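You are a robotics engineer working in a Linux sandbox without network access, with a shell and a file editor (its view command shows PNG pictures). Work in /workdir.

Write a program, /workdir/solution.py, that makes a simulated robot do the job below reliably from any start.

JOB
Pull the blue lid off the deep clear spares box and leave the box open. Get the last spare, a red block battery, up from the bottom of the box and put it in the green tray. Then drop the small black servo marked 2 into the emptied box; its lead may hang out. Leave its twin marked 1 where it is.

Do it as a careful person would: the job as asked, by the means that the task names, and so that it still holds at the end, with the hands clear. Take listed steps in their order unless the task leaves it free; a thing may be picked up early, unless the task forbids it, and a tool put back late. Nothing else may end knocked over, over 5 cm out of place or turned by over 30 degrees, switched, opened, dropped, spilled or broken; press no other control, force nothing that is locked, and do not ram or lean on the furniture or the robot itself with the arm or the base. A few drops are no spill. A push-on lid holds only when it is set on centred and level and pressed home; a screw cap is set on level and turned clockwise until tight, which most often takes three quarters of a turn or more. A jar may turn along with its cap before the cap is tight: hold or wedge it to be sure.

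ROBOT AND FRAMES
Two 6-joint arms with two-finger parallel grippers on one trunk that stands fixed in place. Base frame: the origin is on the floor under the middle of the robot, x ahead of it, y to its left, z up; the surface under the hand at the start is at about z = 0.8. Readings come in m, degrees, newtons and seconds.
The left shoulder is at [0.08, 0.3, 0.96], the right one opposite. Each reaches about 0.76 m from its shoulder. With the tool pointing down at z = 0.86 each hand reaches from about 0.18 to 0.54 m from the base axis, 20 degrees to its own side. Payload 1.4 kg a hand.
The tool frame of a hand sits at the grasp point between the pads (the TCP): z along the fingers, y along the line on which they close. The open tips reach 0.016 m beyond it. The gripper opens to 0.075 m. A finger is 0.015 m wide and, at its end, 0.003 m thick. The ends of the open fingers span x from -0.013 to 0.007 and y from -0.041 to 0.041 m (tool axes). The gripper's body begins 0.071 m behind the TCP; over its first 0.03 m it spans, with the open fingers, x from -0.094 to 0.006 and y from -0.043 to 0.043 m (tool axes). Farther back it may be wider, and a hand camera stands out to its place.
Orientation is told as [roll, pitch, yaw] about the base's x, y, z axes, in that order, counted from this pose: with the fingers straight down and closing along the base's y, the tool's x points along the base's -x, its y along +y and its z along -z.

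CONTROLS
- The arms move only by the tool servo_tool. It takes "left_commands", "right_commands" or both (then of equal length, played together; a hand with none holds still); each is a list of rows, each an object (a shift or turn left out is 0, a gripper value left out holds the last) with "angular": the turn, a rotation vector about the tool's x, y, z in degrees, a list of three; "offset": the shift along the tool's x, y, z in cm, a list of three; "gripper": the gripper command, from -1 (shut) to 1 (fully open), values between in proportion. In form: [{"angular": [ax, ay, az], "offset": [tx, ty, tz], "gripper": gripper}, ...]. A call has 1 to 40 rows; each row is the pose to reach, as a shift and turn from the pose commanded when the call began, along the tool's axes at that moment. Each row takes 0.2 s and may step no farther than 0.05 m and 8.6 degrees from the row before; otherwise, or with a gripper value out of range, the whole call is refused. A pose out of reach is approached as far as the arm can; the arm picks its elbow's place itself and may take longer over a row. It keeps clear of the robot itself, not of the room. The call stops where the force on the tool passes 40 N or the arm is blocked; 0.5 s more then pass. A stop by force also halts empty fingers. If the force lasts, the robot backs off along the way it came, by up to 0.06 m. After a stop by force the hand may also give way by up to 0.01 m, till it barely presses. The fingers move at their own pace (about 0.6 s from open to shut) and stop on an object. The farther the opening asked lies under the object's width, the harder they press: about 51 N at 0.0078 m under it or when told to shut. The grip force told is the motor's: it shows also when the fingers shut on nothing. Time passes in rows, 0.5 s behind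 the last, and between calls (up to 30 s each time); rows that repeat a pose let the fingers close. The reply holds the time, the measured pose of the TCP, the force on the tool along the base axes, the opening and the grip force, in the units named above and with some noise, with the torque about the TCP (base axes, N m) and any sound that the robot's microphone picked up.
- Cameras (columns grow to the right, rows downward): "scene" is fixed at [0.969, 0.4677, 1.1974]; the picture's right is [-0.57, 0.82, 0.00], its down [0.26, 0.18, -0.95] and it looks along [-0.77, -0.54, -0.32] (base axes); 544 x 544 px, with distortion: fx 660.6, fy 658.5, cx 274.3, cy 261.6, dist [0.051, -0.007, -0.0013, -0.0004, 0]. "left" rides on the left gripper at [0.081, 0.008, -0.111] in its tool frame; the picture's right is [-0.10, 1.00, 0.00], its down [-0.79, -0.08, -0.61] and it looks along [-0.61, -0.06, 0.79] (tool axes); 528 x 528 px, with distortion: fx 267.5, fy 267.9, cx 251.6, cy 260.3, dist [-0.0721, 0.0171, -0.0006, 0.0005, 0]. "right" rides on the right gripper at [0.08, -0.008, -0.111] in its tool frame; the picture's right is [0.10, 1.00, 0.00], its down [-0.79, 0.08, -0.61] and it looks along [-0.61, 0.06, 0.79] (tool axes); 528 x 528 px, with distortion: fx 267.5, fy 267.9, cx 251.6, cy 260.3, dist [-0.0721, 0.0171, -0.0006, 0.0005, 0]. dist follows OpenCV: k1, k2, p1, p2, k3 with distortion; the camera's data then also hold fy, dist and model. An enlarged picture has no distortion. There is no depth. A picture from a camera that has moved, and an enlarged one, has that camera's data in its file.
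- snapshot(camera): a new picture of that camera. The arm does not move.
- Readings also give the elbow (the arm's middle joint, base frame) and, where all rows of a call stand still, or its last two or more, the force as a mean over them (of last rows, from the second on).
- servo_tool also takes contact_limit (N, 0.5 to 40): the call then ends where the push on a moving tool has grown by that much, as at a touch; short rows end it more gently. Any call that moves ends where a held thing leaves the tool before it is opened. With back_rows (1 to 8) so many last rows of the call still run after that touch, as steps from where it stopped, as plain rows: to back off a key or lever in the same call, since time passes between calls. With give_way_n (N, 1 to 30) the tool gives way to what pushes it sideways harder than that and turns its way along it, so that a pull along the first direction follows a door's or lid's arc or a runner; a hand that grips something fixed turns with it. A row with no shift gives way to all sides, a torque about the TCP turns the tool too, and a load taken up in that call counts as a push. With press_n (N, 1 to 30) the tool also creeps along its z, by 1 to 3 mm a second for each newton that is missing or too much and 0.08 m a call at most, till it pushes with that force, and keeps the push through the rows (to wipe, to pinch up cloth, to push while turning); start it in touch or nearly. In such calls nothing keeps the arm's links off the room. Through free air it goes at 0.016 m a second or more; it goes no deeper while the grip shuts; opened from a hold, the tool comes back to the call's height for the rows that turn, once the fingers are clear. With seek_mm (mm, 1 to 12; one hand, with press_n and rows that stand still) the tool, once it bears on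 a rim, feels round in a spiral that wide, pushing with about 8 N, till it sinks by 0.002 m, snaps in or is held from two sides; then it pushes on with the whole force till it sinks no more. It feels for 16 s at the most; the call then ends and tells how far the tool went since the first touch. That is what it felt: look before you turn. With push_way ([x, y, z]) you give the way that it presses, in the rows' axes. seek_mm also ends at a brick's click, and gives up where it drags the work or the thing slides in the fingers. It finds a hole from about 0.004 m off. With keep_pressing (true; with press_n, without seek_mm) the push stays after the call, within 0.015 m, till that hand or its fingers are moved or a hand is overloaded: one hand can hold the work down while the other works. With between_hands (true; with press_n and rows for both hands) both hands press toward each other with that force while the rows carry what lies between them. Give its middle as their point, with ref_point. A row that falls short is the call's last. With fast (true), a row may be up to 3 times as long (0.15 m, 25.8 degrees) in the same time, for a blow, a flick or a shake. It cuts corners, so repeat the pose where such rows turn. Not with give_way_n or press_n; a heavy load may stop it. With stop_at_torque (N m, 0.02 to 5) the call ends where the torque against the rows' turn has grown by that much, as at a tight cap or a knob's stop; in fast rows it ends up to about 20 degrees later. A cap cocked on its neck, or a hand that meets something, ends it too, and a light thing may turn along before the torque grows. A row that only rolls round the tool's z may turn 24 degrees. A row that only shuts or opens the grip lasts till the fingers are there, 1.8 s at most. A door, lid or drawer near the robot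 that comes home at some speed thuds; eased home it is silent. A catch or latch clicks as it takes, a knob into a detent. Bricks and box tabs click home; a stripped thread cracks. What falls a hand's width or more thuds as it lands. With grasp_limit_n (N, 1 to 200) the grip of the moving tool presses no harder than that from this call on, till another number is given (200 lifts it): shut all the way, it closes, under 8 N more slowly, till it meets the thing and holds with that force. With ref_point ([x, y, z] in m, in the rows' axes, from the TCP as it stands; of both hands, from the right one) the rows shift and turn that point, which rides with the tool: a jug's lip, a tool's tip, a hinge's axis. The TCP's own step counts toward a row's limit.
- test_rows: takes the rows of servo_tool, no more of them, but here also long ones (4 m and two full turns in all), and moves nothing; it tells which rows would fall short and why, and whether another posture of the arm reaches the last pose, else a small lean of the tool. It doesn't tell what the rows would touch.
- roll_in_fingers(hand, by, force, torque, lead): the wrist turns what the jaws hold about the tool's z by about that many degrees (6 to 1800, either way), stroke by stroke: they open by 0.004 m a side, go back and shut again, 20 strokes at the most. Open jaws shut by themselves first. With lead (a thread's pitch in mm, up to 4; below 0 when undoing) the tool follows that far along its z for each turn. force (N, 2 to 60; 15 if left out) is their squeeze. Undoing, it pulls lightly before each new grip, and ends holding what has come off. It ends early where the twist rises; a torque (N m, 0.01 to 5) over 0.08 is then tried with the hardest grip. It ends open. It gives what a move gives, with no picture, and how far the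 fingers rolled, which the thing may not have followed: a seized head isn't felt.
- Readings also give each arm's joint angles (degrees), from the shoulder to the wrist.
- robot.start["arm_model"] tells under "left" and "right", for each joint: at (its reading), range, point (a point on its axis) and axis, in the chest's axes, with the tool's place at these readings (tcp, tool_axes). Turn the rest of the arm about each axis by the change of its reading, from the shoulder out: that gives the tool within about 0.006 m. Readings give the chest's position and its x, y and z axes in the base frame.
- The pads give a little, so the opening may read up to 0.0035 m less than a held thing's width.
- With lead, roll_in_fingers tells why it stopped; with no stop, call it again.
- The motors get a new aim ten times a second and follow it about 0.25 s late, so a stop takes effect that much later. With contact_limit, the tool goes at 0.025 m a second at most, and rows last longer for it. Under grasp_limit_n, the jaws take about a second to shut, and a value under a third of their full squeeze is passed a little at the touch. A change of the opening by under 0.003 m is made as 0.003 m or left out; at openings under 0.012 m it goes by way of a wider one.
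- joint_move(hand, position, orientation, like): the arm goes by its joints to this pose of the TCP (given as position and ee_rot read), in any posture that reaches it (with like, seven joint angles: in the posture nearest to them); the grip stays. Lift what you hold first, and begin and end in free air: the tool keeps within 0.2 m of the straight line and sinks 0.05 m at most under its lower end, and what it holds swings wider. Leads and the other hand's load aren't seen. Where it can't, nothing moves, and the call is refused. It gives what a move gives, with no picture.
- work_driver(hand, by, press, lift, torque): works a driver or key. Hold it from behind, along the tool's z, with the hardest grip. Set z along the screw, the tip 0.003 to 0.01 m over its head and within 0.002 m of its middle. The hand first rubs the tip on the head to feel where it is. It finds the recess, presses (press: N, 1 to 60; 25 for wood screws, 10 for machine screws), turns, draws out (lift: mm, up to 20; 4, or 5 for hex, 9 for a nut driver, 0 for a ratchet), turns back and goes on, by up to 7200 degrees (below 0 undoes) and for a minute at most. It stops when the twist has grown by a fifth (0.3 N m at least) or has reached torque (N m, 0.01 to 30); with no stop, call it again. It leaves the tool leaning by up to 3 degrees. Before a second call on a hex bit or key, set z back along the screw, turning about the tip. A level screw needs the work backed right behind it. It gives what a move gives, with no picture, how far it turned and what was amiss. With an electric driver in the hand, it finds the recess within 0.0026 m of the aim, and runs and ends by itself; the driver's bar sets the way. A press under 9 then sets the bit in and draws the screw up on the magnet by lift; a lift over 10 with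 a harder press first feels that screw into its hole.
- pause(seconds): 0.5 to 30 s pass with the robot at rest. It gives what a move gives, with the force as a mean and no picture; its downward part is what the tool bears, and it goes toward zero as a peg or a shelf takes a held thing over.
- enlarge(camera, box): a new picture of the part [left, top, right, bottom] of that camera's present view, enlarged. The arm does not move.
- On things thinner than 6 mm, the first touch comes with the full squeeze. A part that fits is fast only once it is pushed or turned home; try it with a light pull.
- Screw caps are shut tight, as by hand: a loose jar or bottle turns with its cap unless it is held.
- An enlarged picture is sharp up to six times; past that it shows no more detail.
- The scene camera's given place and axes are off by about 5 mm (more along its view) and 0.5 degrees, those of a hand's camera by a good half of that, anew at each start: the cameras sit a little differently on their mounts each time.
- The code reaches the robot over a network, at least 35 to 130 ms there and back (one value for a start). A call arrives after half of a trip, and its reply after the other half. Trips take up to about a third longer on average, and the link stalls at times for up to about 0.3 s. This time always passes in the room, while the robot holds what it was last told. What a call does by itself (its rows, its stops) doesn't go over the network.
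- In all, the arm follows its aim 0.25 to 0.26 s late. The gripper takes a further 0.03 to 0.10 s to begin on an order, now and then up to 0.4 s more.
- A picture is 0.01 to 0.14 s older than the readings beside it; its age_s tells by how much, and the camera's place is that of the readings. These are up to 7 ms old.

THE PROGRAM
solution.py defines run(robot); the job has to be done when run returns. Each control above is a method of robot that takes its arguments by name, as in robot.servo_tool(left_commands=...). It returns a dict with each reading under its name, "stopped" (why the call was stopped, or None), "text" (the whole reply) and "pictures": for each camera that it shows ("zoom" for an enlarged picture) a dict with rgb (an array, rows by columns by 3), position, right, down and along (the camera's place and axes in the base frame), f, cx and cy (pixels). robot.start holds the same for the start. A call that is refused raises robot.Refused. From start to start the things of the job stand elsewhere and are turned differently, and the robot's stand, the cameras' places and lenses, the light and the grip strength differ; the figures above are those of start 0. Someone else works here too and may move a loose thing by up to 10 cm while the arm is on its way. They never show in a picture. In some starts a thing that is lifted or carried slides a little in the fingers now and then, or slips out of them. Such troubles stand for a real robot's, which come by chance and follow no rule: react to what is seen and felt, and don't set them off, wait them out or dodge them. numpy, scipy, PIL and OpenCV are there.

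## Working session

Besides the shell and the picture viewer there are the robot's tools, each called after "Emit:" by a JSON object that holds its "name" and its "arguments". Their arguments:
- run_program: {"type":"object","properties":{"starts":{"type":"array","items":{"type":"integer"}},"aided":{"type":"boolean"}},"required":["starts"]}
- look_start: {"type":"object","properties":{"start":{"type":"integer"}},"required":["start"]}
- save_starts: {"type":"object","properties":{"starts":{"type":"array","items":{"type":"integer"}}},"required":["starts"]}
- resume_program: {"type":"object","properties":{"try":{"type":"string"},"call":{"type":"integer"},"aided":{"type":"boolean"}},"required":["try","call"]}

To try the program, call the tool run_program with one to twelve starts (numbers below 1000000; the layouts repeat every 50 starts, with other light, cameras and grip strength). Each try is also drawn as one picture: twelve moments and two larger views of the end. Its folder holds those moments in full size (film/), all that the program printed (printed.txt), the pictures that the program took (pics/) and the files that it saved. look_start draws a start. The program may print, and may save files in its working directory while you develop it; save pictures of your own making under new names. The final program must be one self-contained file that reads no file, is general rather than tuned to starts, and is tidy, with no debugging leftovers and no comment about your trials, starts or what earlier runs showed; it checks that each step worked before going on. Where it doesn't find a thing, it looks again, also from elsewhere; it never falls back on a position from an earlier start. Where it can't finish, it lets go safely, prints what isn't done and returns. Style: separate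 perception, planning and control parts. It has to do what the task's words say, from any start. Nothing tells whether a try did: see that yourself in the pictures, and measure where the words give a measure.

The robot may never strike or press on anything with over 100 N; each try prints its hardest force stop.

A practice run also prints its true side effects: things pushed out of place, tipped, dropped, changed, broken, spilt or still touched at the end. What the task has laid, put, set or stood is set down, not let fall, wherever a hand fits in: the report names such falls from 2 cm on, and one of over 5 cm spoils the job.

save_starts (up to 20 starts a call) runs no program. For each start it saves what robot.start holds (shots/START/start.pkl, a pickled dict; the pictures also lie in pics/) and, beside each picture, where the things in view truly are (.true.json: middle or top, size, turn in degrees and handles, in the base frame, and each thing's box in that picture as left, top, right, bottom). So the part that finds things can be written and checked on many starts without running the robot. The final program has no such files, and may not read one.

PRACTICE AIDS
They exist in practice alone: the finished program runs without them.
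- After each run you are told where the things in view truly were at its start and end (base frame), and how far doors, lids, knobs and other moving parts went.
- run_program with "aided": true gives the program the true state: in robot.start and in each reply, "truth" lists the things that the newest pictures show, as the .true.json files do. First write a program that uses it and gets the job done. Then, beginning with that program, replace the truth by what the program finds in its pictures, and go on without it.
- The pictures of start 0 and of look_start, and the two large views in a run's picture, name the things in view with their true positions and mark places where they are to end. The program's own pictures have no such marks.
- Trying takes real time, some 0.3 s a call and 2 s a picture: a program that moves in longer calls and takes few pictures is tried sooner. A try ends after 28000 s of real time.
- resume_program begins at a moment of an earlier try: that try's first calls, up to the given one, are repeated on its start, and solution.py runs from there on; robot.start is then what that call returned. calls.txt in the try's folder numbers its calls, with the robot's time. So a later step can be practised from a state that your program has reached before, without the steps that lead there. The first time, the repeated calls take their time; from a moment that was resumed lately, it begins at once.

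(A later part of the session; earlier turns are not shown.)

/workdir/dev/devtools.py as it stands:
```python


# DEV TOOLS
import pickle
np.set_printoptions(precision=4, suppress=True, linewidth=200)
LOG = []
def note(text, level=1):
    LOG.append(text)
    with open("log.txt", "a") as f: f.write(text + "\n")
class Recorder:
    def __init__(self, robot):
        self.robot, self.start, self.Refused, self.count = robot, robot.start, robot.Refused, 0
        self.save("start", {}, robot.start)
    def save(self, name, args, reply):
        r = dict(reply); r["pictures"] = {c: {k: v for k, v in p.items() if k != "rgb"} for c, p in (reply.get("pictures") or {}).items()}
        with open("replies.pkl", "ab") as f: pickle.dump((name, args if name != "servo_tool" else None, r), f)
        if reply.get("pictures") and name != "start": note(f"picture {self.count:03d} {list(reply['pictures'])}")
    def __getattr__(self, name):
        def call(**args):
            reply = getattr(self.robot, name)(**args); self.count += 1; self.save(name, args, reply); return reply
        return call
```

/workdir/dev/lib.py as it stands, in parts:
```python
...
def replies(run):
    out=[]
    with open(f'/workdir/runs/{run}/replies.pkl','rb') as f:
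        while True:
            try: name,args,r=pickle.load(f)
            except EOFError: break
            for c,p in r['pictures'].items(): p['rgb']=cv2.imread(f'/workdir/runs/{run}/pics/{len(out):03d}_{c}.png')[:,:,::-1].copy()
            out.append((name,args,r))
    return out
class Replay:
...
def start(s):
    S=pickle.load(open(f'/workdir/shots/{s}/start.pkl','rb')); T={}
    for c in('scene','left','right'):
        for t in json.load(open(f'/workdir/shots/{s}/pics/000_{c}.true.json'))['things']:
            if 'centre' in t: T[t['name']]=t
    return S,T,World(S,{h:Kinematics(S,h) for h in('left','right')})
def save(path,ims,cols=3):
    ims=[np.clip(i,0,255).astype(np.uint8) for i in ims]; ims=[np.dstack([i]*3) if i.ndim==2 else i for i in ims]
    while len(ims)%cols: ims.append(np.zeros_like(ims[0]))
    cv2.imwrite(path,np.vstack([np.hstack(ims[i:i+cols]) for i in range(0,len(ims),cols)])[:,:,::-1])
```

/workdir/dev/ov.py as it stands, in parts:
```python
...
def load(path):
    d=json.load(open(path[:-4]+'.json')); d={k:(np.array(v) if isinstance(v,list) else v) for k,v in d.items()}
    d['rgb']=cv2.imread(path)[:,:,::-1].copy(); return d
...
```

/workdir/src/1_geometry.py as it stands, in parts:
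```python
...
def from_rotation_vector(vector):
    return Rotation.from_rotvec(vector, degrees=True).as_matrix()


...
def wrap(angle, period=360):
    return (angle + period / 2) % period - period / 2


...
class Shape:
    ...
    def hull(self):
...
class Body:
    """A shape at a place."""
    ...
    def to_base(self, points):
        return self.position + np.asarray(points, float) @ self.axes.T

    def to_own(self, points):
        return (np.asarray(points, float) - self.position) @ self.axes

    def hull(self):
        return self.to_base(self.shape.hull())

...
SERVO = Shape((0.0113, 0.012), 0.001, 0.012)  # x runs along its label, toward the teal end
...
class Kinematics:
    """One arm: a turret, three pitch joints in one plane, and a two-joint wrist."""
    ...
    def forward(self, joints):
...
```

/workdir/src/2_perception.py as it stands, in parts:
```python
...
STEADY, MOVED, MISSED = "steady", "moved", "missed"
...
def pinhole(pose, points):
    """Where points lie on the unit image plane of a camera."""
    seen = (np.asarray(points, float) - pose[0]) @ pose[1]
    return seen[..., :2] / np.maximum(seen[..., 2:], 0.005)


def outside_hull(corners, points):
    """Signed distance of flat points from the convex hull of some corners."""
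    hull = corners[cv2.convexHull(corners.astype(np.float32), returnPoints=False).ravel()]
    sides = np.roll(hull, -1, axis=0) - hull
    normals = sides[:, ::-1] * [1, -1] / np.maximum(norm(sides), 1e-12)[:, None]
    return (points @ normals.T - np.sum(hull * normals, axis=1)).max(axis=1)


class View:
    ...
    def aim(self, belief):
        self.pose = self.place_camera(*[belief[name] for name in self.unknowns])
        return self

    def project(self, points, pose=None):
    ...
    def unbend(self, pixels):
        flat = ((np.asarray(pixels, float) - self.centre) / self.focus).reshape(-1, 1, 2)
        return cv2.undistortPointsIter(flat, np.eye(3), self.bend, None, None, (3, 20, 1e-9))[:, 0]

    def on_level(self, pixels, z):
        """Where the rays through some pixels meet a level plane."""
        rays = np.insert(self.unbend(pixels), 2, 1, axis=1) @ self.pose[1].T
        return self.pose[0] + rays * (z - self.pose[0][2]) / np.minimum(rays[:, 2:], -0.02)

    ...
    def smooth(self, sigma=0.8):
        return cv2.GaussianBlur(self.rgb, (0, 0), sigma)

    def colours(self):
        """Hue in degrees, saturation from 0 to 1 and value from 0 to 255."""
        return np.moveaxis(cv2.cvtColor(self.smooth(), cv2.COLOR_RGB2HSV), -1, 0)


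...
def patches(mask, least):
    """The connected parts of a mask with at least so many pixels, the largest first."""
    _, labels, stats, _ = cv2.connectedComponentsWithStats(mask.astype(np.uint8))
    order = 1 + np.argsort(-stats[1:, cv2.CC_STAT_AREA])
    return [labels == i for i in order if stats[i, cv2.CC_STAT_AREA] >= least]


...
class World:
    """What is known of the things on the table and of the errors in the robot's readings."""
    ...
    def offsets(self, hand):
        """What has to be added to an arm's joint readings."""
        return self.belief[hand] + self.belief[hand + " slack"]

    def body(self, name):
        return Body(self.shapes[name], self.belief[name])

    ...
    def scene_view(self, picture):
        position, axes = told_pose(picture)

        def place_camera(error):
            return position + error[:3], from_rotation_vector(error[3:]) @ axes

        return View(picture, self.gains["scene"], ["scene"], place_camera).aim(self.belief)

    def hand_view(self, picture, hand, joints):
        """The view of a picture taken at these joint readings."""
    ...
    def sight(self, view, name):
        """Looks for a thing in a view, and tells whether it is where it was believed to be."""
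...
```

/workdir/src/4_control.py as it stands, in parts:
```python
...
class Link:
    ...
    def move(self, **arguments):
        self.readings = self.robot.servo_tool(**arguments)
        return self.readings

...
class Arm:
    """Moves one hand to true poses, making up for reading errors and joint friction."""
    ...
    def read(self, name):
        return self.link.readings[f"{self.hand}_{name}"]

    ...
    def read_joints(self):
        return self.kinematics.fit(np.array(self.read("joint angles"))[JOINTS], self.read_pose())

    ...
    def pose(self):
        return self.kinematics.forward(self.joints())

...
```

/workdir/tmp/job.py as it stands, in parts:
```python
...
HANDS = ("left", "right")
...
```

Emit:
{"name": "run_program", "arguments": {"starts": [1,3,8], "aided": true}}

```text
start 1: the program ran to its end; ended at 141 s after 113 calls; force stops 0; side effects: tub was pushed out of place; picture: runs/022_start1/film.png
truly, at the start (base frame, m): spares box middle [0.43, -0.2, 0.83], turned -90.0 degrees; block battery middle [0.43, -0.23, 0.828], turned -90.0 degrees; passed parts tray top [0.445, 0.119, 0.803], turned 142.0 degrees; number two micro servo middle [0.685, -0.002, 0.806], turned -39.0 degrees; lid middle [0.43, -0.2, 0.859], turned -90.0 degrees; passed parts tray middle [0.445, 0.119, 0.811], turned 142.0 degrees; brass standoff middle [0.597, 0.283, 0.802], turned -50.0 degrees; servo holder middle [0.635, 0.36, 0.808], turned -90.0 degrees; small nylon gear middle [0.63, 0.22, 0.804], turned -90.0 degrees; battery pack middle [0.635, 0.5, 0.829], turned -80.0 degrees; splitter board middle [0.615, -0.225, 0.804], turned -102.0 degrees; battery pack middle [0.608, 0.558, 0.807], turned -104.0 degrees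; power bank middle [0.611, 0.037, 0.807], turned -84.0 degrees; big speed controller middle [0.685, 0.079, 0.805], turned -63.0 degrees; sweep button middle [0.766, 0.315, 0.83], slid to -0.0 (shut 0.0, open 0.002); cable tie middle [0.616, -0.085, 0.802], turned 91.0 degrees
truly, at the end (base frame, m): spares box middle [0.456, -0.1, 0.83], turned -144.0 degrees; block battery middle [0.414, -0.119, 0.828], turned -128.0 degrees; passed parts tray top [0.445, 0.119, 0.803], turned 142.0 degrees; number two micro servo middle [0.685, -0.002, 0.806], turned -39.0 degrees; lid middle [0.456, -0.1, 0.859], turned -144.0 degrees; splitter board middle [0.615, -0.225, 0.804], turned -102.0 degrees; cable tie middle [0.616, -0.085, 0.802], turned 91.0 degrees; wire offcut middle [0.6, -0.411, 0.801], turned -80.0 degrees; splitter board middle [0.69, -0.3, 0.804], turned -82.0 degrees; servo lead middle [0.667, -0.063, 0.803]; power bank middle [0.611, 0.037, 0.807], turned -84.0 degrees; radio receiver middle [0.78, -0.215, 0.805], turned -102.0 degrees; servo lead middle [0.734, -0.042, 0.804]; number two servo shaft middle [0.7, 0.007, 0.806], turned to 20.0 degrees (shut -90.0, open 90.0); number two servo plug middle [0.754, -0.064, 0.801], turned -28.0 degrees; passed parts tray middle [0.445, 0.119, 0.811], turned 142.0 degrees
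truly, parts that move: sweep button slides from 0 (shut) to 2 (open) mm: -0 at the start, -0 to -0 on the way, -0 at the end; centre button slides from 0 (shut) to 2 (open) mm: -0 at the start, -0 to -0 on the way, -0 at the end; number two servo shaft turns from -90 (shut) to 90 (open) degrees: 20 at the start, 20 to 20 on the way, 20 at the end
lat0 f200 (82.9 -0.0 18.0) 0.2 0.3 0.1 -0.7 (61.0 0.1 17.6) pushed [ 3.  -0.1] 0.1 -> 0.0736 0.0736 (60.9 0.1 17.7) back (61.0 0.2 17.8) drag [-1.3  0.2] -0.0
lat0.002 f200 (81.9 2.2 17.9) 1.7 2.2 1.3 1.6 (61.3 0.5 18.1) pushed [3.8 2.5] 1.2 -> 0.0736 0.0736 (61.2 0.5 18.2) back (61.2 0.5 18.1) drag [-1.1  0.1] 0.3
lat-0.002 f200 (81.7 -0.5 17.6) -2.2 -1.9 -0.9 -0.9 (61.1 0.0 17.9) pushed [ 3.5 -1.3] -0.4 -> 0.0736 0.0736 (61.1 0.0 18.0) back (61.1 0.1 18.0) drag [-0.2  0.3] 0.1
lat0 f15 (82.3 0.1 17.6) 0.4 0.5 -0.4 -0.0 (61.6 0.2 18.6) pushed [ 3.3 -0.5] -0.2 -> 0.0744 0.0736 (61.6 0.2 18.6) back (61.6 0.1 18.6) drag [-1.5  0.2] -0.1
lat0.004 f15 (81.3 4.7 17.5) 3.9 4.2 2.5 2.3 (64.3 1.7 17.9) pushed [5.9 3.2] 2.3 the right arm stopped: stopped in row 2 (right hand): the held thing left the tool; the commanded pose is now the measured one
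lat-0.004 f15 (79.4 -3.4 18.8) -4.0 -3.7 -3.2 -4.0 (65.0 -2.3 18.9) pushed [ 7.9 -5.3] -3.1 the right arm stopped: stopped in row 2 (right hand): the held thing left the tool; the commanded pose is now the measured one

start 3: the program ran to its end; ended at 141 s after 116 calls; force stops 0; side effects: none; picture: runs/022_start3/film.png
truly, at the start (base frame, m): spares box middle [0.38, -0.15, 0.83], turned -90.0 degrees; block battery middle [0.38, -0.18, 0.828], turned -90.0 degrees; passed parts tray top [0.336, 0.088, 0.803], turned -179.0 degrees; number two micro servo middle [0.635, 0.048, 0.806], turned -39.0 degrees; lid middle [0.38, -0.15, 0.859], turned -90.0 degrees; brass standoff middle [0.547, 0.333, 0.802], turned -50.0 degrees; wire offcut middle [0.55, -0.361, 0.801], turned -80.0 degrees; small nylon gear middle [0.58, 0.27, 0.804], turned -90.0 degrees; wire offcut middle [0.585, -0.381, 0.801], turned -30.0 degrees; splitter board middle [0.565, -0.175, 0.804], turned -102.0 degrees; servo holder middle [0.585, 0.41, 0.808], turned -90.0 degrees; passed parts tray middle [0.336, 0.088, 0.811], turned -179.0 degrees; splitter board middle [0.64, -0.25, 0.804], turned -82.0 degrees; power bank middle [0.561, 0.087, 0.807], turned -84.0 degrees; big speed controller middle [0.635, 0.129, 0.805], turned -63.0 degrees; battery pack middle [0.585, 0.55, 0.829], turned -80.0 degrees
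truly, at the end (base frame, m): spares box middle [0.391, -0.096, 0.83], turned -117.0 degrees; block battery middle [0.374, -0.129, 0.828], turned -111.0 degrees; passed parts tray top [0.336, 0.088, 0.803], turned -179.0 degrees; number two micro servo middle [0.635, 0.048, 0.806], turned -39.0 degrees; lid middle [0.391, -0.096, 0.859], turned -117.0 degrees; splitter board middle [0.565, -0.175, 0.804], turned -102.0 degrees; wire offcut middle [0.55, -0.361, 0.801], turned -80.0 degrees; cable tie middle [0.566, -0.035, 0.802], turned 91.0 degrees; splitter board middle [0.64, -0.25, 0.804], turned -82.0 degrees; servo lead middle [0.617, -0.013, 0.803]; passed parts tray middle [0.336, 0.088, 0.811], turned -179.0 degrees; radio receiver middle [0.73, -0.165, 0.805], turned -102.0 degrees; power bank middle [0.561, 0.087, 0.807], turned -84.0 degrees; solder reel middle [0.717, -0.339, 0.812], turned -100.0 degrees; servo lead middle [0.684, 0.008, 0.804]; number two servo plug middle [0.704, -0.014, 0.801], turned -28.0 degrees
truly, parts that move: sweep button slides from 0 (shut) to 2 (open) mm: -0 at the start, -0 to -0 on the way, -0 at the end
lat0 f200 (80.8 -0.5 18.5) 0.1 -0.2 0.2 -1.2 (61.2 0.2 18.4) pushed [ 3.7 -0.9] 0.0 -> 0.0739 0.0739 (61.2 0.3 18.5) back (61.3 0.3 18.5) drag [-0.2  0.1] 0.1
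lat0.002 f200 (82.1 1.7 18.3) 1.7 1.5 0.7 1.3 (61.2 0.3 18.4) pushed [4.  1.9] 0.7 -> 0.0739 0.0739 (61.2 0.3 18.5) back (61.3 0.4 18.5) drag [-0.5 -0.3] 0.2
lat-0.002 f200 (81.6 -2.1 18.2) -1.8 -1.4 -1.3 -0.9 (61.0 -0.3 17.9) pushed [ 3.9 -1.9] -1.4 -> 0.0736 0.0736 (61.1 -0.3 17.8) back (61.1 -0.2 17.9) drag [-0.8 -0.1] 0.0
lat0 f15 (82.8 0.1 17.7) -0.7 0.1 -0.3 -0.5 (61.1 0.1 18.0) pushed [ 3.1 -0.5] -0.1 -> 0.0742 0.0739 (61.1 0.2 18.1) back (61.1 0.2 18.2) drag [-0.6 -0.1] 0.1
lat0.004 f15 (81.5 4.1 18.2) 4.1 3.9 2.7 2.1 (64.2 1.4 18.5) pushed [6.  3.3] 2.2 -> 0.063 0.0571 (72.8 14.6 16.9) drag [0. 0.] 0.0
lat-0.004 f15 missed(79.7 -3.3 17.6) -3.6 -2.9 -3.3 -3.7 (65.9 -2.2 18.7) pushed [ 7.8 -4.1] -1.8 the right arm stopped: stopped in row 2 (right hand): the held thing left the tool; the commanded pose is now the measured one

start 8: the program ran to its end; ended at 146 s after 114 calls; force stops 0; side effects: none; picture: runs/022_start8/film.png
truly, at the start (base frame, m): spares box middle [0.48, -0.1, 0.83], turned -90.0 degrees; block battery middle [0.48, -0.13, 0.828], turned -90.0 degrees; passed parts tray top [0.486, 0.127, 0.803], turned -99.0 degrees; number two micro servo middle [0.735, 0.098, 0.806], turned -39.0 degrees; passed parts tray middle [0.486, 0.127, 0.811], turned -99.0 degrees; lid middle [0.48, -0.1, 0.859], turned -90.0 degrees; wire offcut middle [0.65, -0.311, 0.801], turned -80.0 degrees; brass standoff middle [0.647, 0.383, 0.802], turned -50.0 degrees; small nylon gear middle [0.68, 0.32, 0.804], turned -90.0 degrees; wire offcut middle [0.685, -0.331, 0.801], turned -30.0 degrees; power bank middle [0.661, 0.137, 0.807], turned -84.0 degrees; splitter board middle [0.665, -0.125, 0.804], turned -102.0 degrees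; splitter board middle [0.74, -0.2, 0.804], turned -82.0 degrees; big speed controller middle [0.735, 0.179, 0.805], turned -63.0 degrees; motor wire middle [0.721, 0.139, 0.803]; motor wire middle [0.727, 0.141, 0.804]
truly, at the end (base frame, m): spares box middle [0.443, -0.046, 0.83], turned -43.0 degrees; block battery middle [0.474, -0.082, 0.828], turned -50.0 degrees; passed parts tray top [0.486, 0.127, 0.803], turned -99.0 degrees; number two micro servo middle [0.735, 0.098, 0.806], turned -39.0 degrees; lid middle [0.443, -0.046, 0.859], turned -43.0 degrees; splitter board middle [0.665, -0.125, 0.804], turned -102.0 degrees; wire offcut middle [0.65, -0.311, 0.801], turned -80.0 degrees; wire offcut middle [0.685, -0.331, 0.801], turned -30.0 degrees; cable tie middle [0.666, 0.015, 0.802], turned 91.0 degrees; splitter board middle [0.74, -0.2, 0.804], turned -82.0 degrees; passed parts tray middle [0.486, 0.127, 0.811], turned -99.0 degrees; servo lead middle [0.717, 0.037, 0.803]; radio receiver middle [0.83, -0.115, 0.805], turned -102.0 degrees; power bank middle [0.661, 0.137, 0.807], turned -84.0 degrees; soldering iron middle [0.773, -0.43, 0.84], turned -90.0 degrees; solder reel middle [0.817, -0.289, 0.812], turned -100.0 degrees
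lat0 f200 (79.8 0.7 17.0) 1.0 0.6 0.4 0.6 (61.6 -0.0 18.4) pushed [2.8 0.7] -0.0 -> 0.0737 0.0737 (61.6 -0.0 18.5) back (61.6 -0.0 18.5) drag [-7.5  1.2] 0.2
lat0.002 f200 (82.4 1.9 17.0) 2.8 2.5 0.9 1.1 (61.4 0.3 18.2) pushed [4. 2.] 1.0 -> 0.0738 0.0738 (61.4 0.3 18.3) back (61.4 0.3 18.3) drag [-2.7 -0.5] -0.1
lat-0.002 f200 (80.4 -1.1 17.8) -0.9 -1.8 -0.8 -0.8 (60.8 -0.1 17.3) pushed [ 2.6 -1.1] -0.7 -> 0.0738 0.0738 (60.8 -0.1 17.4) back (60.8 -0.1 17.3) drag [-1.1  0.5] -0.2
lat0 f15 (81.6 -0.3 18.7) 0.4 0.1 -0.0 -0.4 (61.0 0.0 17.5) pushed [ 1.9 -0.4] -0.1 -> 0.0742 0.0737 (60.9 0.1 17.3) back (60.9 0.1 17.3) drag [-0.  0.] 0.0
lat0.004 f15 (81.1 4.2 18.3) 4.1 5.1 3.2 2.6 (64.0 1.4 18.5) pushed [6.1 3.9] 2.3 the right arm stopped: stopped in row 2 (right hand): the held thing left the tool; the commanded pose is now the measured one
lat-0.004 f15 missed(78.7 -4.1 19.6) -4.3 -4.2 -3.6 -3.8 missed(56.4 -3.8 17.4) pushed [0. 0.] 0.0 -> 0.0 0.0 missed(55.9 -6.2 18.1) drag [0. 0.] 0.0
```

```bash
cd /workdir; cat > dev/t4.py <<'EOF'
exec(open('/workdir/dev/lib.py').read())
data,mean,cov,index,_,bare=pickle.load(open('runs/020_start8/data.pkl','rb'))
S,T,W=start(8); W.belief.mean,W.belief.covariance,W.belief.index=mean,cov,index
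ims=[]
for d in data[:4]:
    v=W.hand_view(d['pic'],d['hand'],d['q'])
    g=np.moveaxis(np.indices((300,300)),0,-1)*.001-.15+[.484,-.13]; P=np.insert(g,2,.86,axis=-1); U=v.project(P).astype(np.float32)
    o=cv2.remap(v.smooth(.7),U[...,0],U[...,1],cv2.INTER_LINEAR); ch=np.log((o[...,0]+8)/(o[...,2]+8))
    ims+=[o,(0.35-ch)*600,(np.log(o[...,2]+8)-cv2.GaussianBlur(np.log(o[...,2]+8),(0,0),8))*600+128]
ims=[ims[i+3*k] for i in range(3) for k in range(4)]
b=cv2.resize(bare.astype(np.uint8)*255,(513,300),interpolation=cv2.INTER_NEAREST)
ims+= [b[:,:300],np.pad(b[:,300:],((0,0),(0,87)))]
save('tmp/m.png',ims,4)
EOF
python3 dev/t4.py
```

```text
(no output)
```

View /workdir/tmp/m.png

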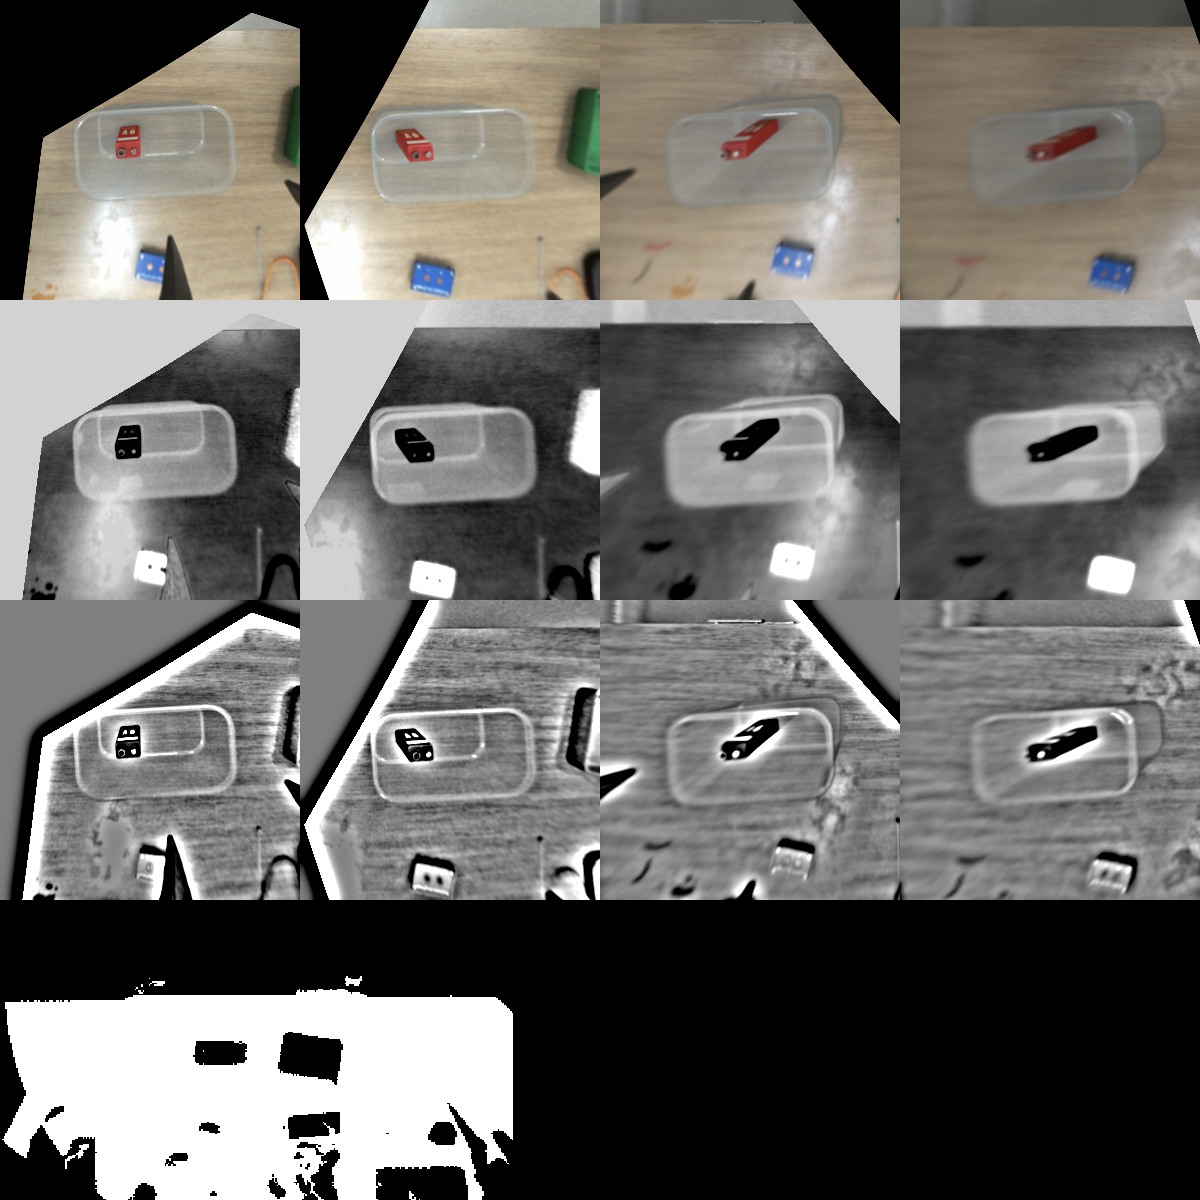

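```bash
cd /workdir; cat > dev/t5.py <<'EOF'
exec(open('/workdir/dev/lib.py').read())
data,mean,cov,index,_,bare=pickle.load(open('runs/020_start8/data.pkl','rb'))
S,T,W=start(8); W.belief.mean,W.belief.covariance,W.belief.index=mean,cov,index
ims=[]
for d in data[4:]:
    v=W.hand_view(d['zooms'][0],d['hand'],d['q']); h,s,val=v.colours()
    for p in patches(cv2.morphologyEx(((h>160)&(h<200)&(s>.25)&(val>40)).astype(np.uint8),cv2.MORPH_CLOSE,np.ones((5,5))),200):
        P=v.on_level(np.argwhere(p)[:,::-1],.812)[:,:2]; (x,y),(a,b),yaw=cv2.minAreaRect(np.float32(P*1000)); print(x,y,a,b,yaw,np.median(h[p]),np.median(s[p]),np.median(val[p]))
        yaw=yaw if a>b else yaw+90; yaw=wrap(yaw+39,180)-39
        B=Body(SERVO,[x/1000,y/1000,.812,yaw,0,0]); r,c=np.indices((200,400)); U=v.project(B.to_base(np.stack([(c-240)*1e-4,(100-r)*1e-4,0*r],-1))).astype(np.float32)
        ims.append(cv2.remap(v.rgb,U[...,0],U[...,1],cv2.INTER_CUBIC))
for i in ims:
    for k in range(0,400,20): i[195:,k]=[255,255,0]
    for k in range(0,200,20): i[k,:5]=[255,255,0]
ims=[cv2.resize(i,None,fx=1.8,fy=1.8,interpolation=cv2.INTER_CUBIC) for i in ims]
save('tmp/m.png',ims,2)
v=W.hand_view(data[4]['pic'],'left',data[4]['q']); h,s,val=v.colours(); print([(int(p.sum()),np.argwhere(p).mean(0).round()) for p in patches((h>160)&(h<200)&(s>.2)&(val>35),3)], v.project(np.array([.735,.098,.812])))
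EOF
python3 dev/t5.py
```

```text
746.9946899414062 100.93901062011719 10.492725372314453 13.669973373413086 52.81123733520508 189.73871 0.30420434 193.62274
800.3360595703125 103.09870910644531 10.781982421875 14.322802543640137 51.74937057495117 184.21057 0.43490744 154.60677
750.9456176757812 96.260498046875 10.591978073120117 14.17103385925293 51.33696365356445 183.85522 0.43636122 127.40515
806.2085571289062 98.14875793457031 10.904440879821777 14.456892013549805 50.41623306274414 183.0341 0.43549863 139.96274
[(75, array([ 98., 495.])), (69, array([138., 258.])), (69, array([257.,  20.])), (57, array([105., 486.])), (56, array([161., 273.])), (15, array([ 99., 467.])), (13, array([276.,  97.])), (10, array([ 90., 503.])), (6, array([101., 473.])), (6, array([ 94., 526.])), (6, array([ 98., 510.])), (5, array([108., 476.])), (5, array([ 96., 482.])), (4, array([102., 465.])), (3, array([ 96., 504.])), (3, array([274.,  88.]))] [252.9531 133.4121]
```

View /workdir/tmp/m.png

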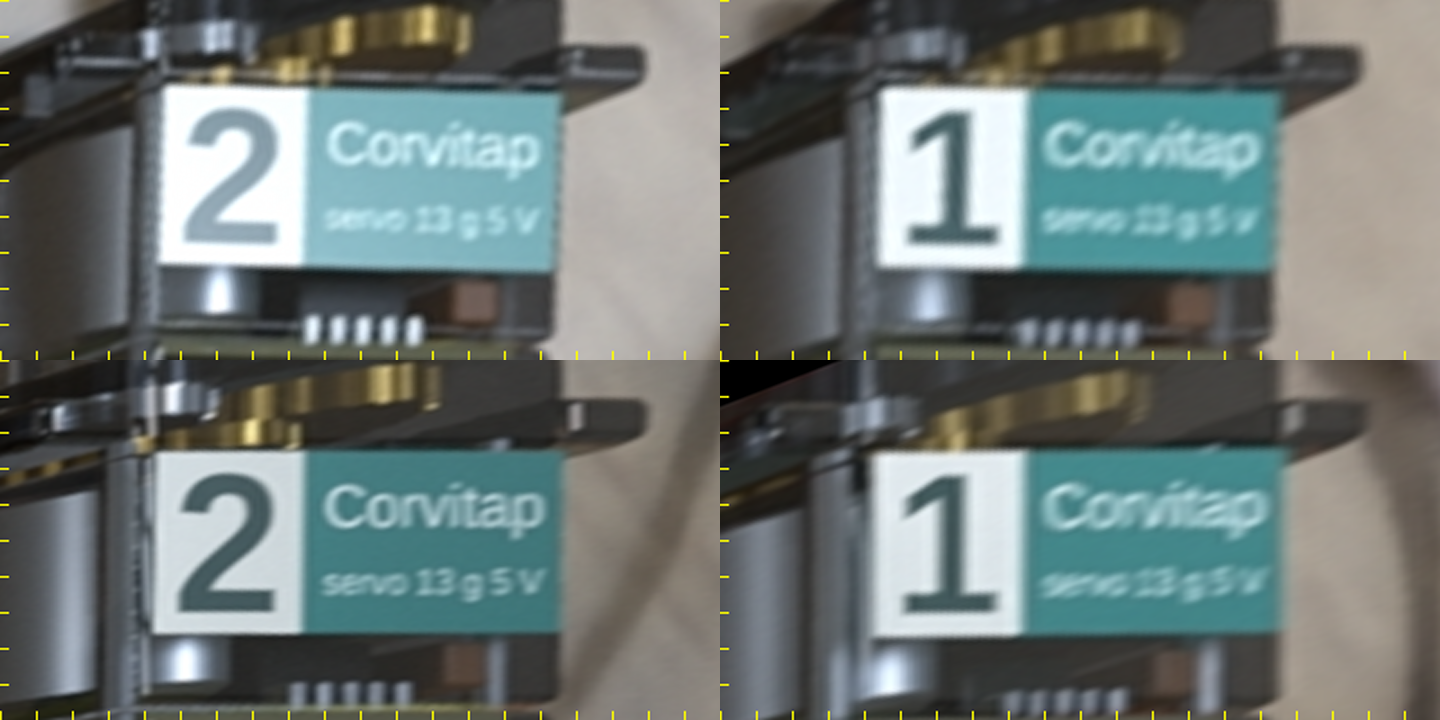

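```bash
cd /workdir; cat > dev/t6.py <<'EOF'
exec(open('/workdir/dev/lib.py').read())
for s in (1,3,8):
    R=replies(f'021_start{s}'); S=R[0][2]; W=World(S,{h:Kinematics(S,h) for h in HANDS}); last=S; print('start',s)
    class Lk: pass
    def joints(h):
        l=Lk(); l.readings=last; return Arm(l,W,h).read_joints()
    vs=[W.scene_view(S['pictures']['scene'])]+[W.hand_view(S['pictures'][h],h,joints(h)) for h in HANDS]
    for v in vs:
        for n in('lid','tray'): W.sight(v,n)
    for i,(name,args,r) in enumerate(R[1:42],1):
        if name=='servo_tool':
            last=r
            if r['left_gripper_force']>20: print('  pinch rel',W.body('lid').to_own(W.kinematics['left'].forward(joints('left')+W.offsets('left'))[0])); break
            continue
        h=args['camera']; q=joints(h); v=W.hand_view(r['pictures'][h],h,q); n='tray' if i<10 else 'lid'; LOG.clear(); res=W.sight(v,n)
        if res==MISSED: continue
        v.aim(W.belief); o=v.unbend(W.OUTLINES[n](v)[0]); H=W.body(n).hull()
        f=lambda x: outside_hull(pinhole((v.pose[0]+x[:3]*1e-3,from_rotation_vector(x[3:])@v.pose[1]),H),o)*267
        fit=least_squares(f,np.zeros(6),loss='cauchy',f_scale=.5,diff_step=None,x_scale=1)
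        p=W.kinematics[h].forward(q+W.offsets(h))[0]; dp=fit.x[:3]+np.cross(np.radians(fit.x[3:]),p-v.pose[0])*1000
        print(i,h,n,LOG[0].split()[4:6],'free',np.percentile(np.abs(fit.fun),60).round(2),'tcp shift',dp.round(1),fit.x[3:].round(1),W.belief[h].round(1),W.belief[h+' slack'].round(2))
EOF
python3 dev/t6.py
```

```text
[ WARN:0@0.189] global loadsave.cpp:275 findDecoder imread_('/workdir/runs/021_start1/pics/005_left.png'): can't open/read file: check file path/integrity
Traceback (most recent call last):
  File "/workdir/dev/t6.py", line 3, in <module>
    R=replies(f'021_start{s}'); S=R[0][2]; W=World(S,{h:Kinematics(S,h) for h in HANDS}); last=S; print('start',s)
  File "<string>", line 13, in replies
TypeError: 'NoneType' object is not subscriptable
```

```bash
cd /workdir; sed -i "s/pics\/{len(out):03d}_/pics\/{len(out)+(len(out)>0):03d}_/" dev/lib.py; sed -i 's/picture {self.count:03d}/picture {self.count + 1:03d}/' dev/devtools.py; python3 dev/t6.py
```

```text
[ WARN:0@0.212] global loadsave.cpp:275 findDecoder imread_('/workdir/runs/021_start1/pics/008_left.png'): can't open/read file: check file path/integrity
Traceback (most recent call last):
  File "/workdir/dev/t6.py", line 3, in <module>
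    R=replies(f'021_start{s}'); S=R[0][2]; W=World(S,{h:Kinematics(S,h) for h in HANDS}); last=S; print('start',s)
  File "<string>", line 13, in replies
TypeError: 'NoneType' object is not subscriptable
```

```bash
cd /workdir; ls runs/021_start1/pics/*.png | head -12| xargs -n1 basename | tr '\n' ' '; grep picture runs/021_start1/log.txt | head -8 | tr '\n' ' '; head -12 runs/021_start1/calls.txt | cut -c1-120
```

```text
000_left.png 000_right.png 000_scene.png 006_left.png 009_left.png 011_left.png 014_left.png 016_left.png 021_right.png 025_right.png 027_right.png 031_left.png picture 005 ['left'] picture 007 ['left'] picture 009 ['left'] picture 011 ['left'] picture 013 ['left'] picture 017 ['right'] picture 020 ['right'] picture 022 ['right'] 1 1.8 s servo_tool
2 3.5 s servo_tool
3 5.9 s servo_tool
4 8.3 s servo_tool
5 8.4 s snapshot
6 11.5 s servo_tool
7 11.6 s snapshot
8 14.5 s servo_tool
9 14.7 s snapshot
10 17.1 s servo_tool
11 17.3 s snapshot
12 19.7 s servo_tool
```

```bash
cd /workdir; python3 - <<'EOF'
s=open('dev/lib.py').read()
s=s.replace("    out=[]\n    with open","    out=[]; files=sorted(glob.glob(f'/workdir/runs/{run}/pics/*.png'))[3:]\n    with open")
import re
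a=s.index("            for c,p in r['pictures']"); b=s.index("            out.append((name")
s=s[:a]+"            for c,p in r['pictures'].items():\n                p['file']=files.pop(0) if out else f'/workdir/runs/{run}/pics/000_{c}.png'; p['rgb']=cv2.imread(p['file'])[:,:,::-1].copy()\n"+s[b:]
open('dev/lib.py','w').write(s)
s=open('dev/devtools.py').read()
s=s.replace('''note(f"picture {self.count + 1:03d} {list(reply['pictures'])}")''','''self.pictures += 1; note(f"picture #{self.pictures} {list(reply['pictures'])}")''').replace("self.save(\"start\"","self.pictures = 0; self.save(\"start\"")
open('dev/devtools.py','w').write(s)
EOF
python3 dev/t6.py
```

```text
start 1
5 left tray ['misfit=0.22', 'surprise=5.6'] free 0.1 tcp shift [-1.6 -0.1 -5.1] [-0.5 -0.9  0.1] [-1.1 -2.6  2.8 -2.7 -3.1 -1.9] [ 0.03 -0.14 -0.01  0.05 -0.16 -0.06]
7 left tray ['misfit=0.19', 'surprise=4.9'] free 0.11 tcp shift [-0.5 -1.8 -0.5] [ 0.8 -0.3  0.1] [-1.3 -1.   1.  -2.2 -3.2 -2.6] [ 0.07  0.12  0.   -0.06 -0.08  0.07]
11 left lid ['misfit=0.31', 'surprise=15.7'] free 0.18 tcp shift [-0.8 -0.7  0.2] [ 0.3 -0.2  0.3] [-0.7 -0.4  0.1 -1.7 -2.8 -2.4] [ 0.31  0.13  0.18  0.19  0.14 -0.04]
13 left lid ['misfit=0.20', 'surprise=1.0'] free 0.16 tcp shift [-0.5 -0.2  0.3] [ 0.2 -0.1  0.1] [-0.6 -0.3 -0.  -1.6 -2.7 -2.4] [ 0.2   0.11  0.14  0.17  0.18 -0.05]
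17 right lid ['misfit=0.14', 'surprise=9.9'] free 0.11 tcp shift [-0.7 -1.3 -0.6] [ 0.4 -0.4  0.3] [-1.7  3.4 -3.8  3.4 -2.1 -4.2] [-0.26 -0.    0.11  0.12  0.12 -0.03]
20 right lid ['misfit=0.23', 'surprise=27.3'] free 0.09 tcp shift [ 1.2 -0.9 -1.5] [ 0.6  0.8 -0. ] [-2.   1.3 -1.4  2.9 -2.7 -3.7] [ 0.2  -0.09 -0.25 -0.07 -0.54  0.11]
22 right lid ['misfit=0.29', 'surprise=4.2'] free 0.19 tcp shift [-0.1  0.1 -0.3] [ 0.3  0.6 -0. ] [-2.   1.2 -1.3  3.  -2.7 -3.5] [ 0.13 -0.08 -0.29 -0.08 -0.48  0.21]
25 left lid ['misfit=0.32', 'surprise=2.0'] free 0.25 tcp shift [-0.6 -0.4 -0.5] [-0.  -0.5 -0. ] [ 0.1 -0.9  0.9 -1.9 -2.8 -2.6] [ 0.14  0.24  0.22  0.12  0.15 -0.05]
  pinch rel [-0.0105  0.0404  0.0297]
start 3
5 left tray ['misfit=0.73', 'surprise=5.4'] free 0.22 tcp shift [ 0.6 48.4 22.7] [-4.6  4.7 -1.4] [-0.2 -4.5  5.  -4.5 -1.  -3.4] [-0.01 -0.05  0.    0.02 -0.02 -0.01]
7 left tray ['misfit=0.24', 'surprise=4.6'] free 0.2 tcp shift [ 0.5 -1.1  0.5] [0.5 0.2 0. ] [-0.  -2.3  2.9 -2.6 -0.5 -2.3] [-0.03  0.07  0.08  0.06  0.01  0.04]
11 left lid ['misfit=0.30', 'surprise=4.2'] free 0.27 tcp shift [-0.6 -0.3 -0.2] [ 0.1 -0.3  0.1] [ 0.5 -0.9  1.1 -1.3 -0.1 -2.2] [ 0.06  0.18  0.14  0.08  0.07 -0.03]
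13 left lid ['misfit=0.15', 'surprise=0.8'] free 0.12 tcp shift [-0.5  0.  -0.3] [-0.1 -0.2  0.1] [ 0.4 -1.   1.3 -1.4 -0.2 -2.3] [-0.05  0.14  0.12  0.04  0.07  0.  ]
17 right lid ['misfit=0.23', 'surprise=10.8'] free 0.13 tcp shift [-1.8 -1.1 -1.6] [ 0.4 -1.   0.4] [-0.9  1.3 -1.6  4.  -0.2  1.2] [-0.06  0.13  0.17  0.05  0.14 -0.1 ]
20 right lid ['misfit=0.20', 'surprise=6.6'] free 0.1 tcp shift [-0.7 -0.5 -1.3] [ 0.4 -0.6  0.1] [-1.   1.1 -1.2  3.8 -0.7  0.9] [ 0.14  0.06 -0.08 -0.15 -0.26 -0.01]
23 right lid ['misfit=0.19', 'surprise=0.3'] free 0.18 tcp shift [ 0.2  0.1 -0.3] [ 0.2 -0.8  0. ] [-1.1  1.2 -1.4  3.8 -0.8  0.8] [ 0.06  0.06 -0.06 -0.13 -0.19 -0.01]
26 left lid ['misfit=0.23', 'surprise=5.3'] free 0.21 tcp shift [-0.   0.1  0.1] [-0.  -0.1 -0. ] [ 1.1 -1.4  2.  -1.8 -0.4 -2.6] [-0.27  0.16  0.19  0.08  0.13 -0.15]
  pinch rel [-0.01   -0.0468  0.03  ]
start 8
5 left tray ['misfit=0.24', 'surprise=9.5'] free 0.26 tcp shift [-0.5 -0.6  2.1] [0.2 0.2 0.2] [-1.  -3.2  2.5 -1.8  0.5 -1.2] [-0.06 -0.07  0.    0.04  0.01 -0.  ]
7 left tray ['misfit=0.28', 'surprise=9.0'] free 0.18 tcp shift [-0.6 -1.3 -0.3] [ 0.5 -0.3  0.2] [-0.4 -2.4  2.9 -3.1  0.7  0.1] [ 0.07  0.17  0.14  0.02  0.07 -0.05]
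11 left lid ['misfit=0.18', 'surprise=7.5'] free 0.15 tcp shift [-0.3 -0.7  0.4] [ 0.3 -0.   0.2] [ 0.1 -0.9  0.8 -1.7  1.2 -0. ] [ 0.13  0.26  0.21  0.1   0.11 -0.08]
13 left lid ['misfit=0.24', 'surprise=4.2'] free 0.19 tcp shift [ 1.3 -0.   0.8] [ 0.2  0.6 -0. ] [ 0.1 -0.3 -0.  -0.9  1.5  0.4] [ 0.01  0.26  0.15  0.11  0.15 -0.04]
17 right lid ['misfit=0.18', 'surprise=5.2'] free 0.11 tcp shift [-0.7  0.2 -0.5] [-0.1 -0.4 -0. ] [-0.8  0.1 -0.2 -0.2 -0.8  1.6] [-0.11  0.11  0.07 -0.    0.13 -0.05]
20 right lid ['misfit=0.12', 'surprise=1.9'] free 0.11 tcp shift [ 0.5 -0.3 -0.6] [ 0.2  0.4 -0. ] [-0.9 -0.1  0.1 -0.4 -1.   1.8] [-0.    0.07 -0.09 -0.12 -0.08  0.08]
22 right lid ['misfit=0.24', 'surprise=1.0'] free 0.2 tcp shift [ 0.1 -0.  -0.1] [ 0.  -0.5 -0. ] [-0.9  0.1 -0.2 -0.3 -1.   1.7] [-0.12  0.05 -0.11 -0.11 -0.05  0.09]
25 left lid ['misfit=0.25', 'surprise=5.0'] free 0.19 tcp shift [0.1 0.1 0.2] [ 0.1  0.2 -0.1] [ 0.4 -0.3 -0.2 -0.6  1.6  0.9] [-0.24  0.3   0.12  0.1   0.16  0.02]
  pinch rel [-0.0097  0.0383  0.0292]
```

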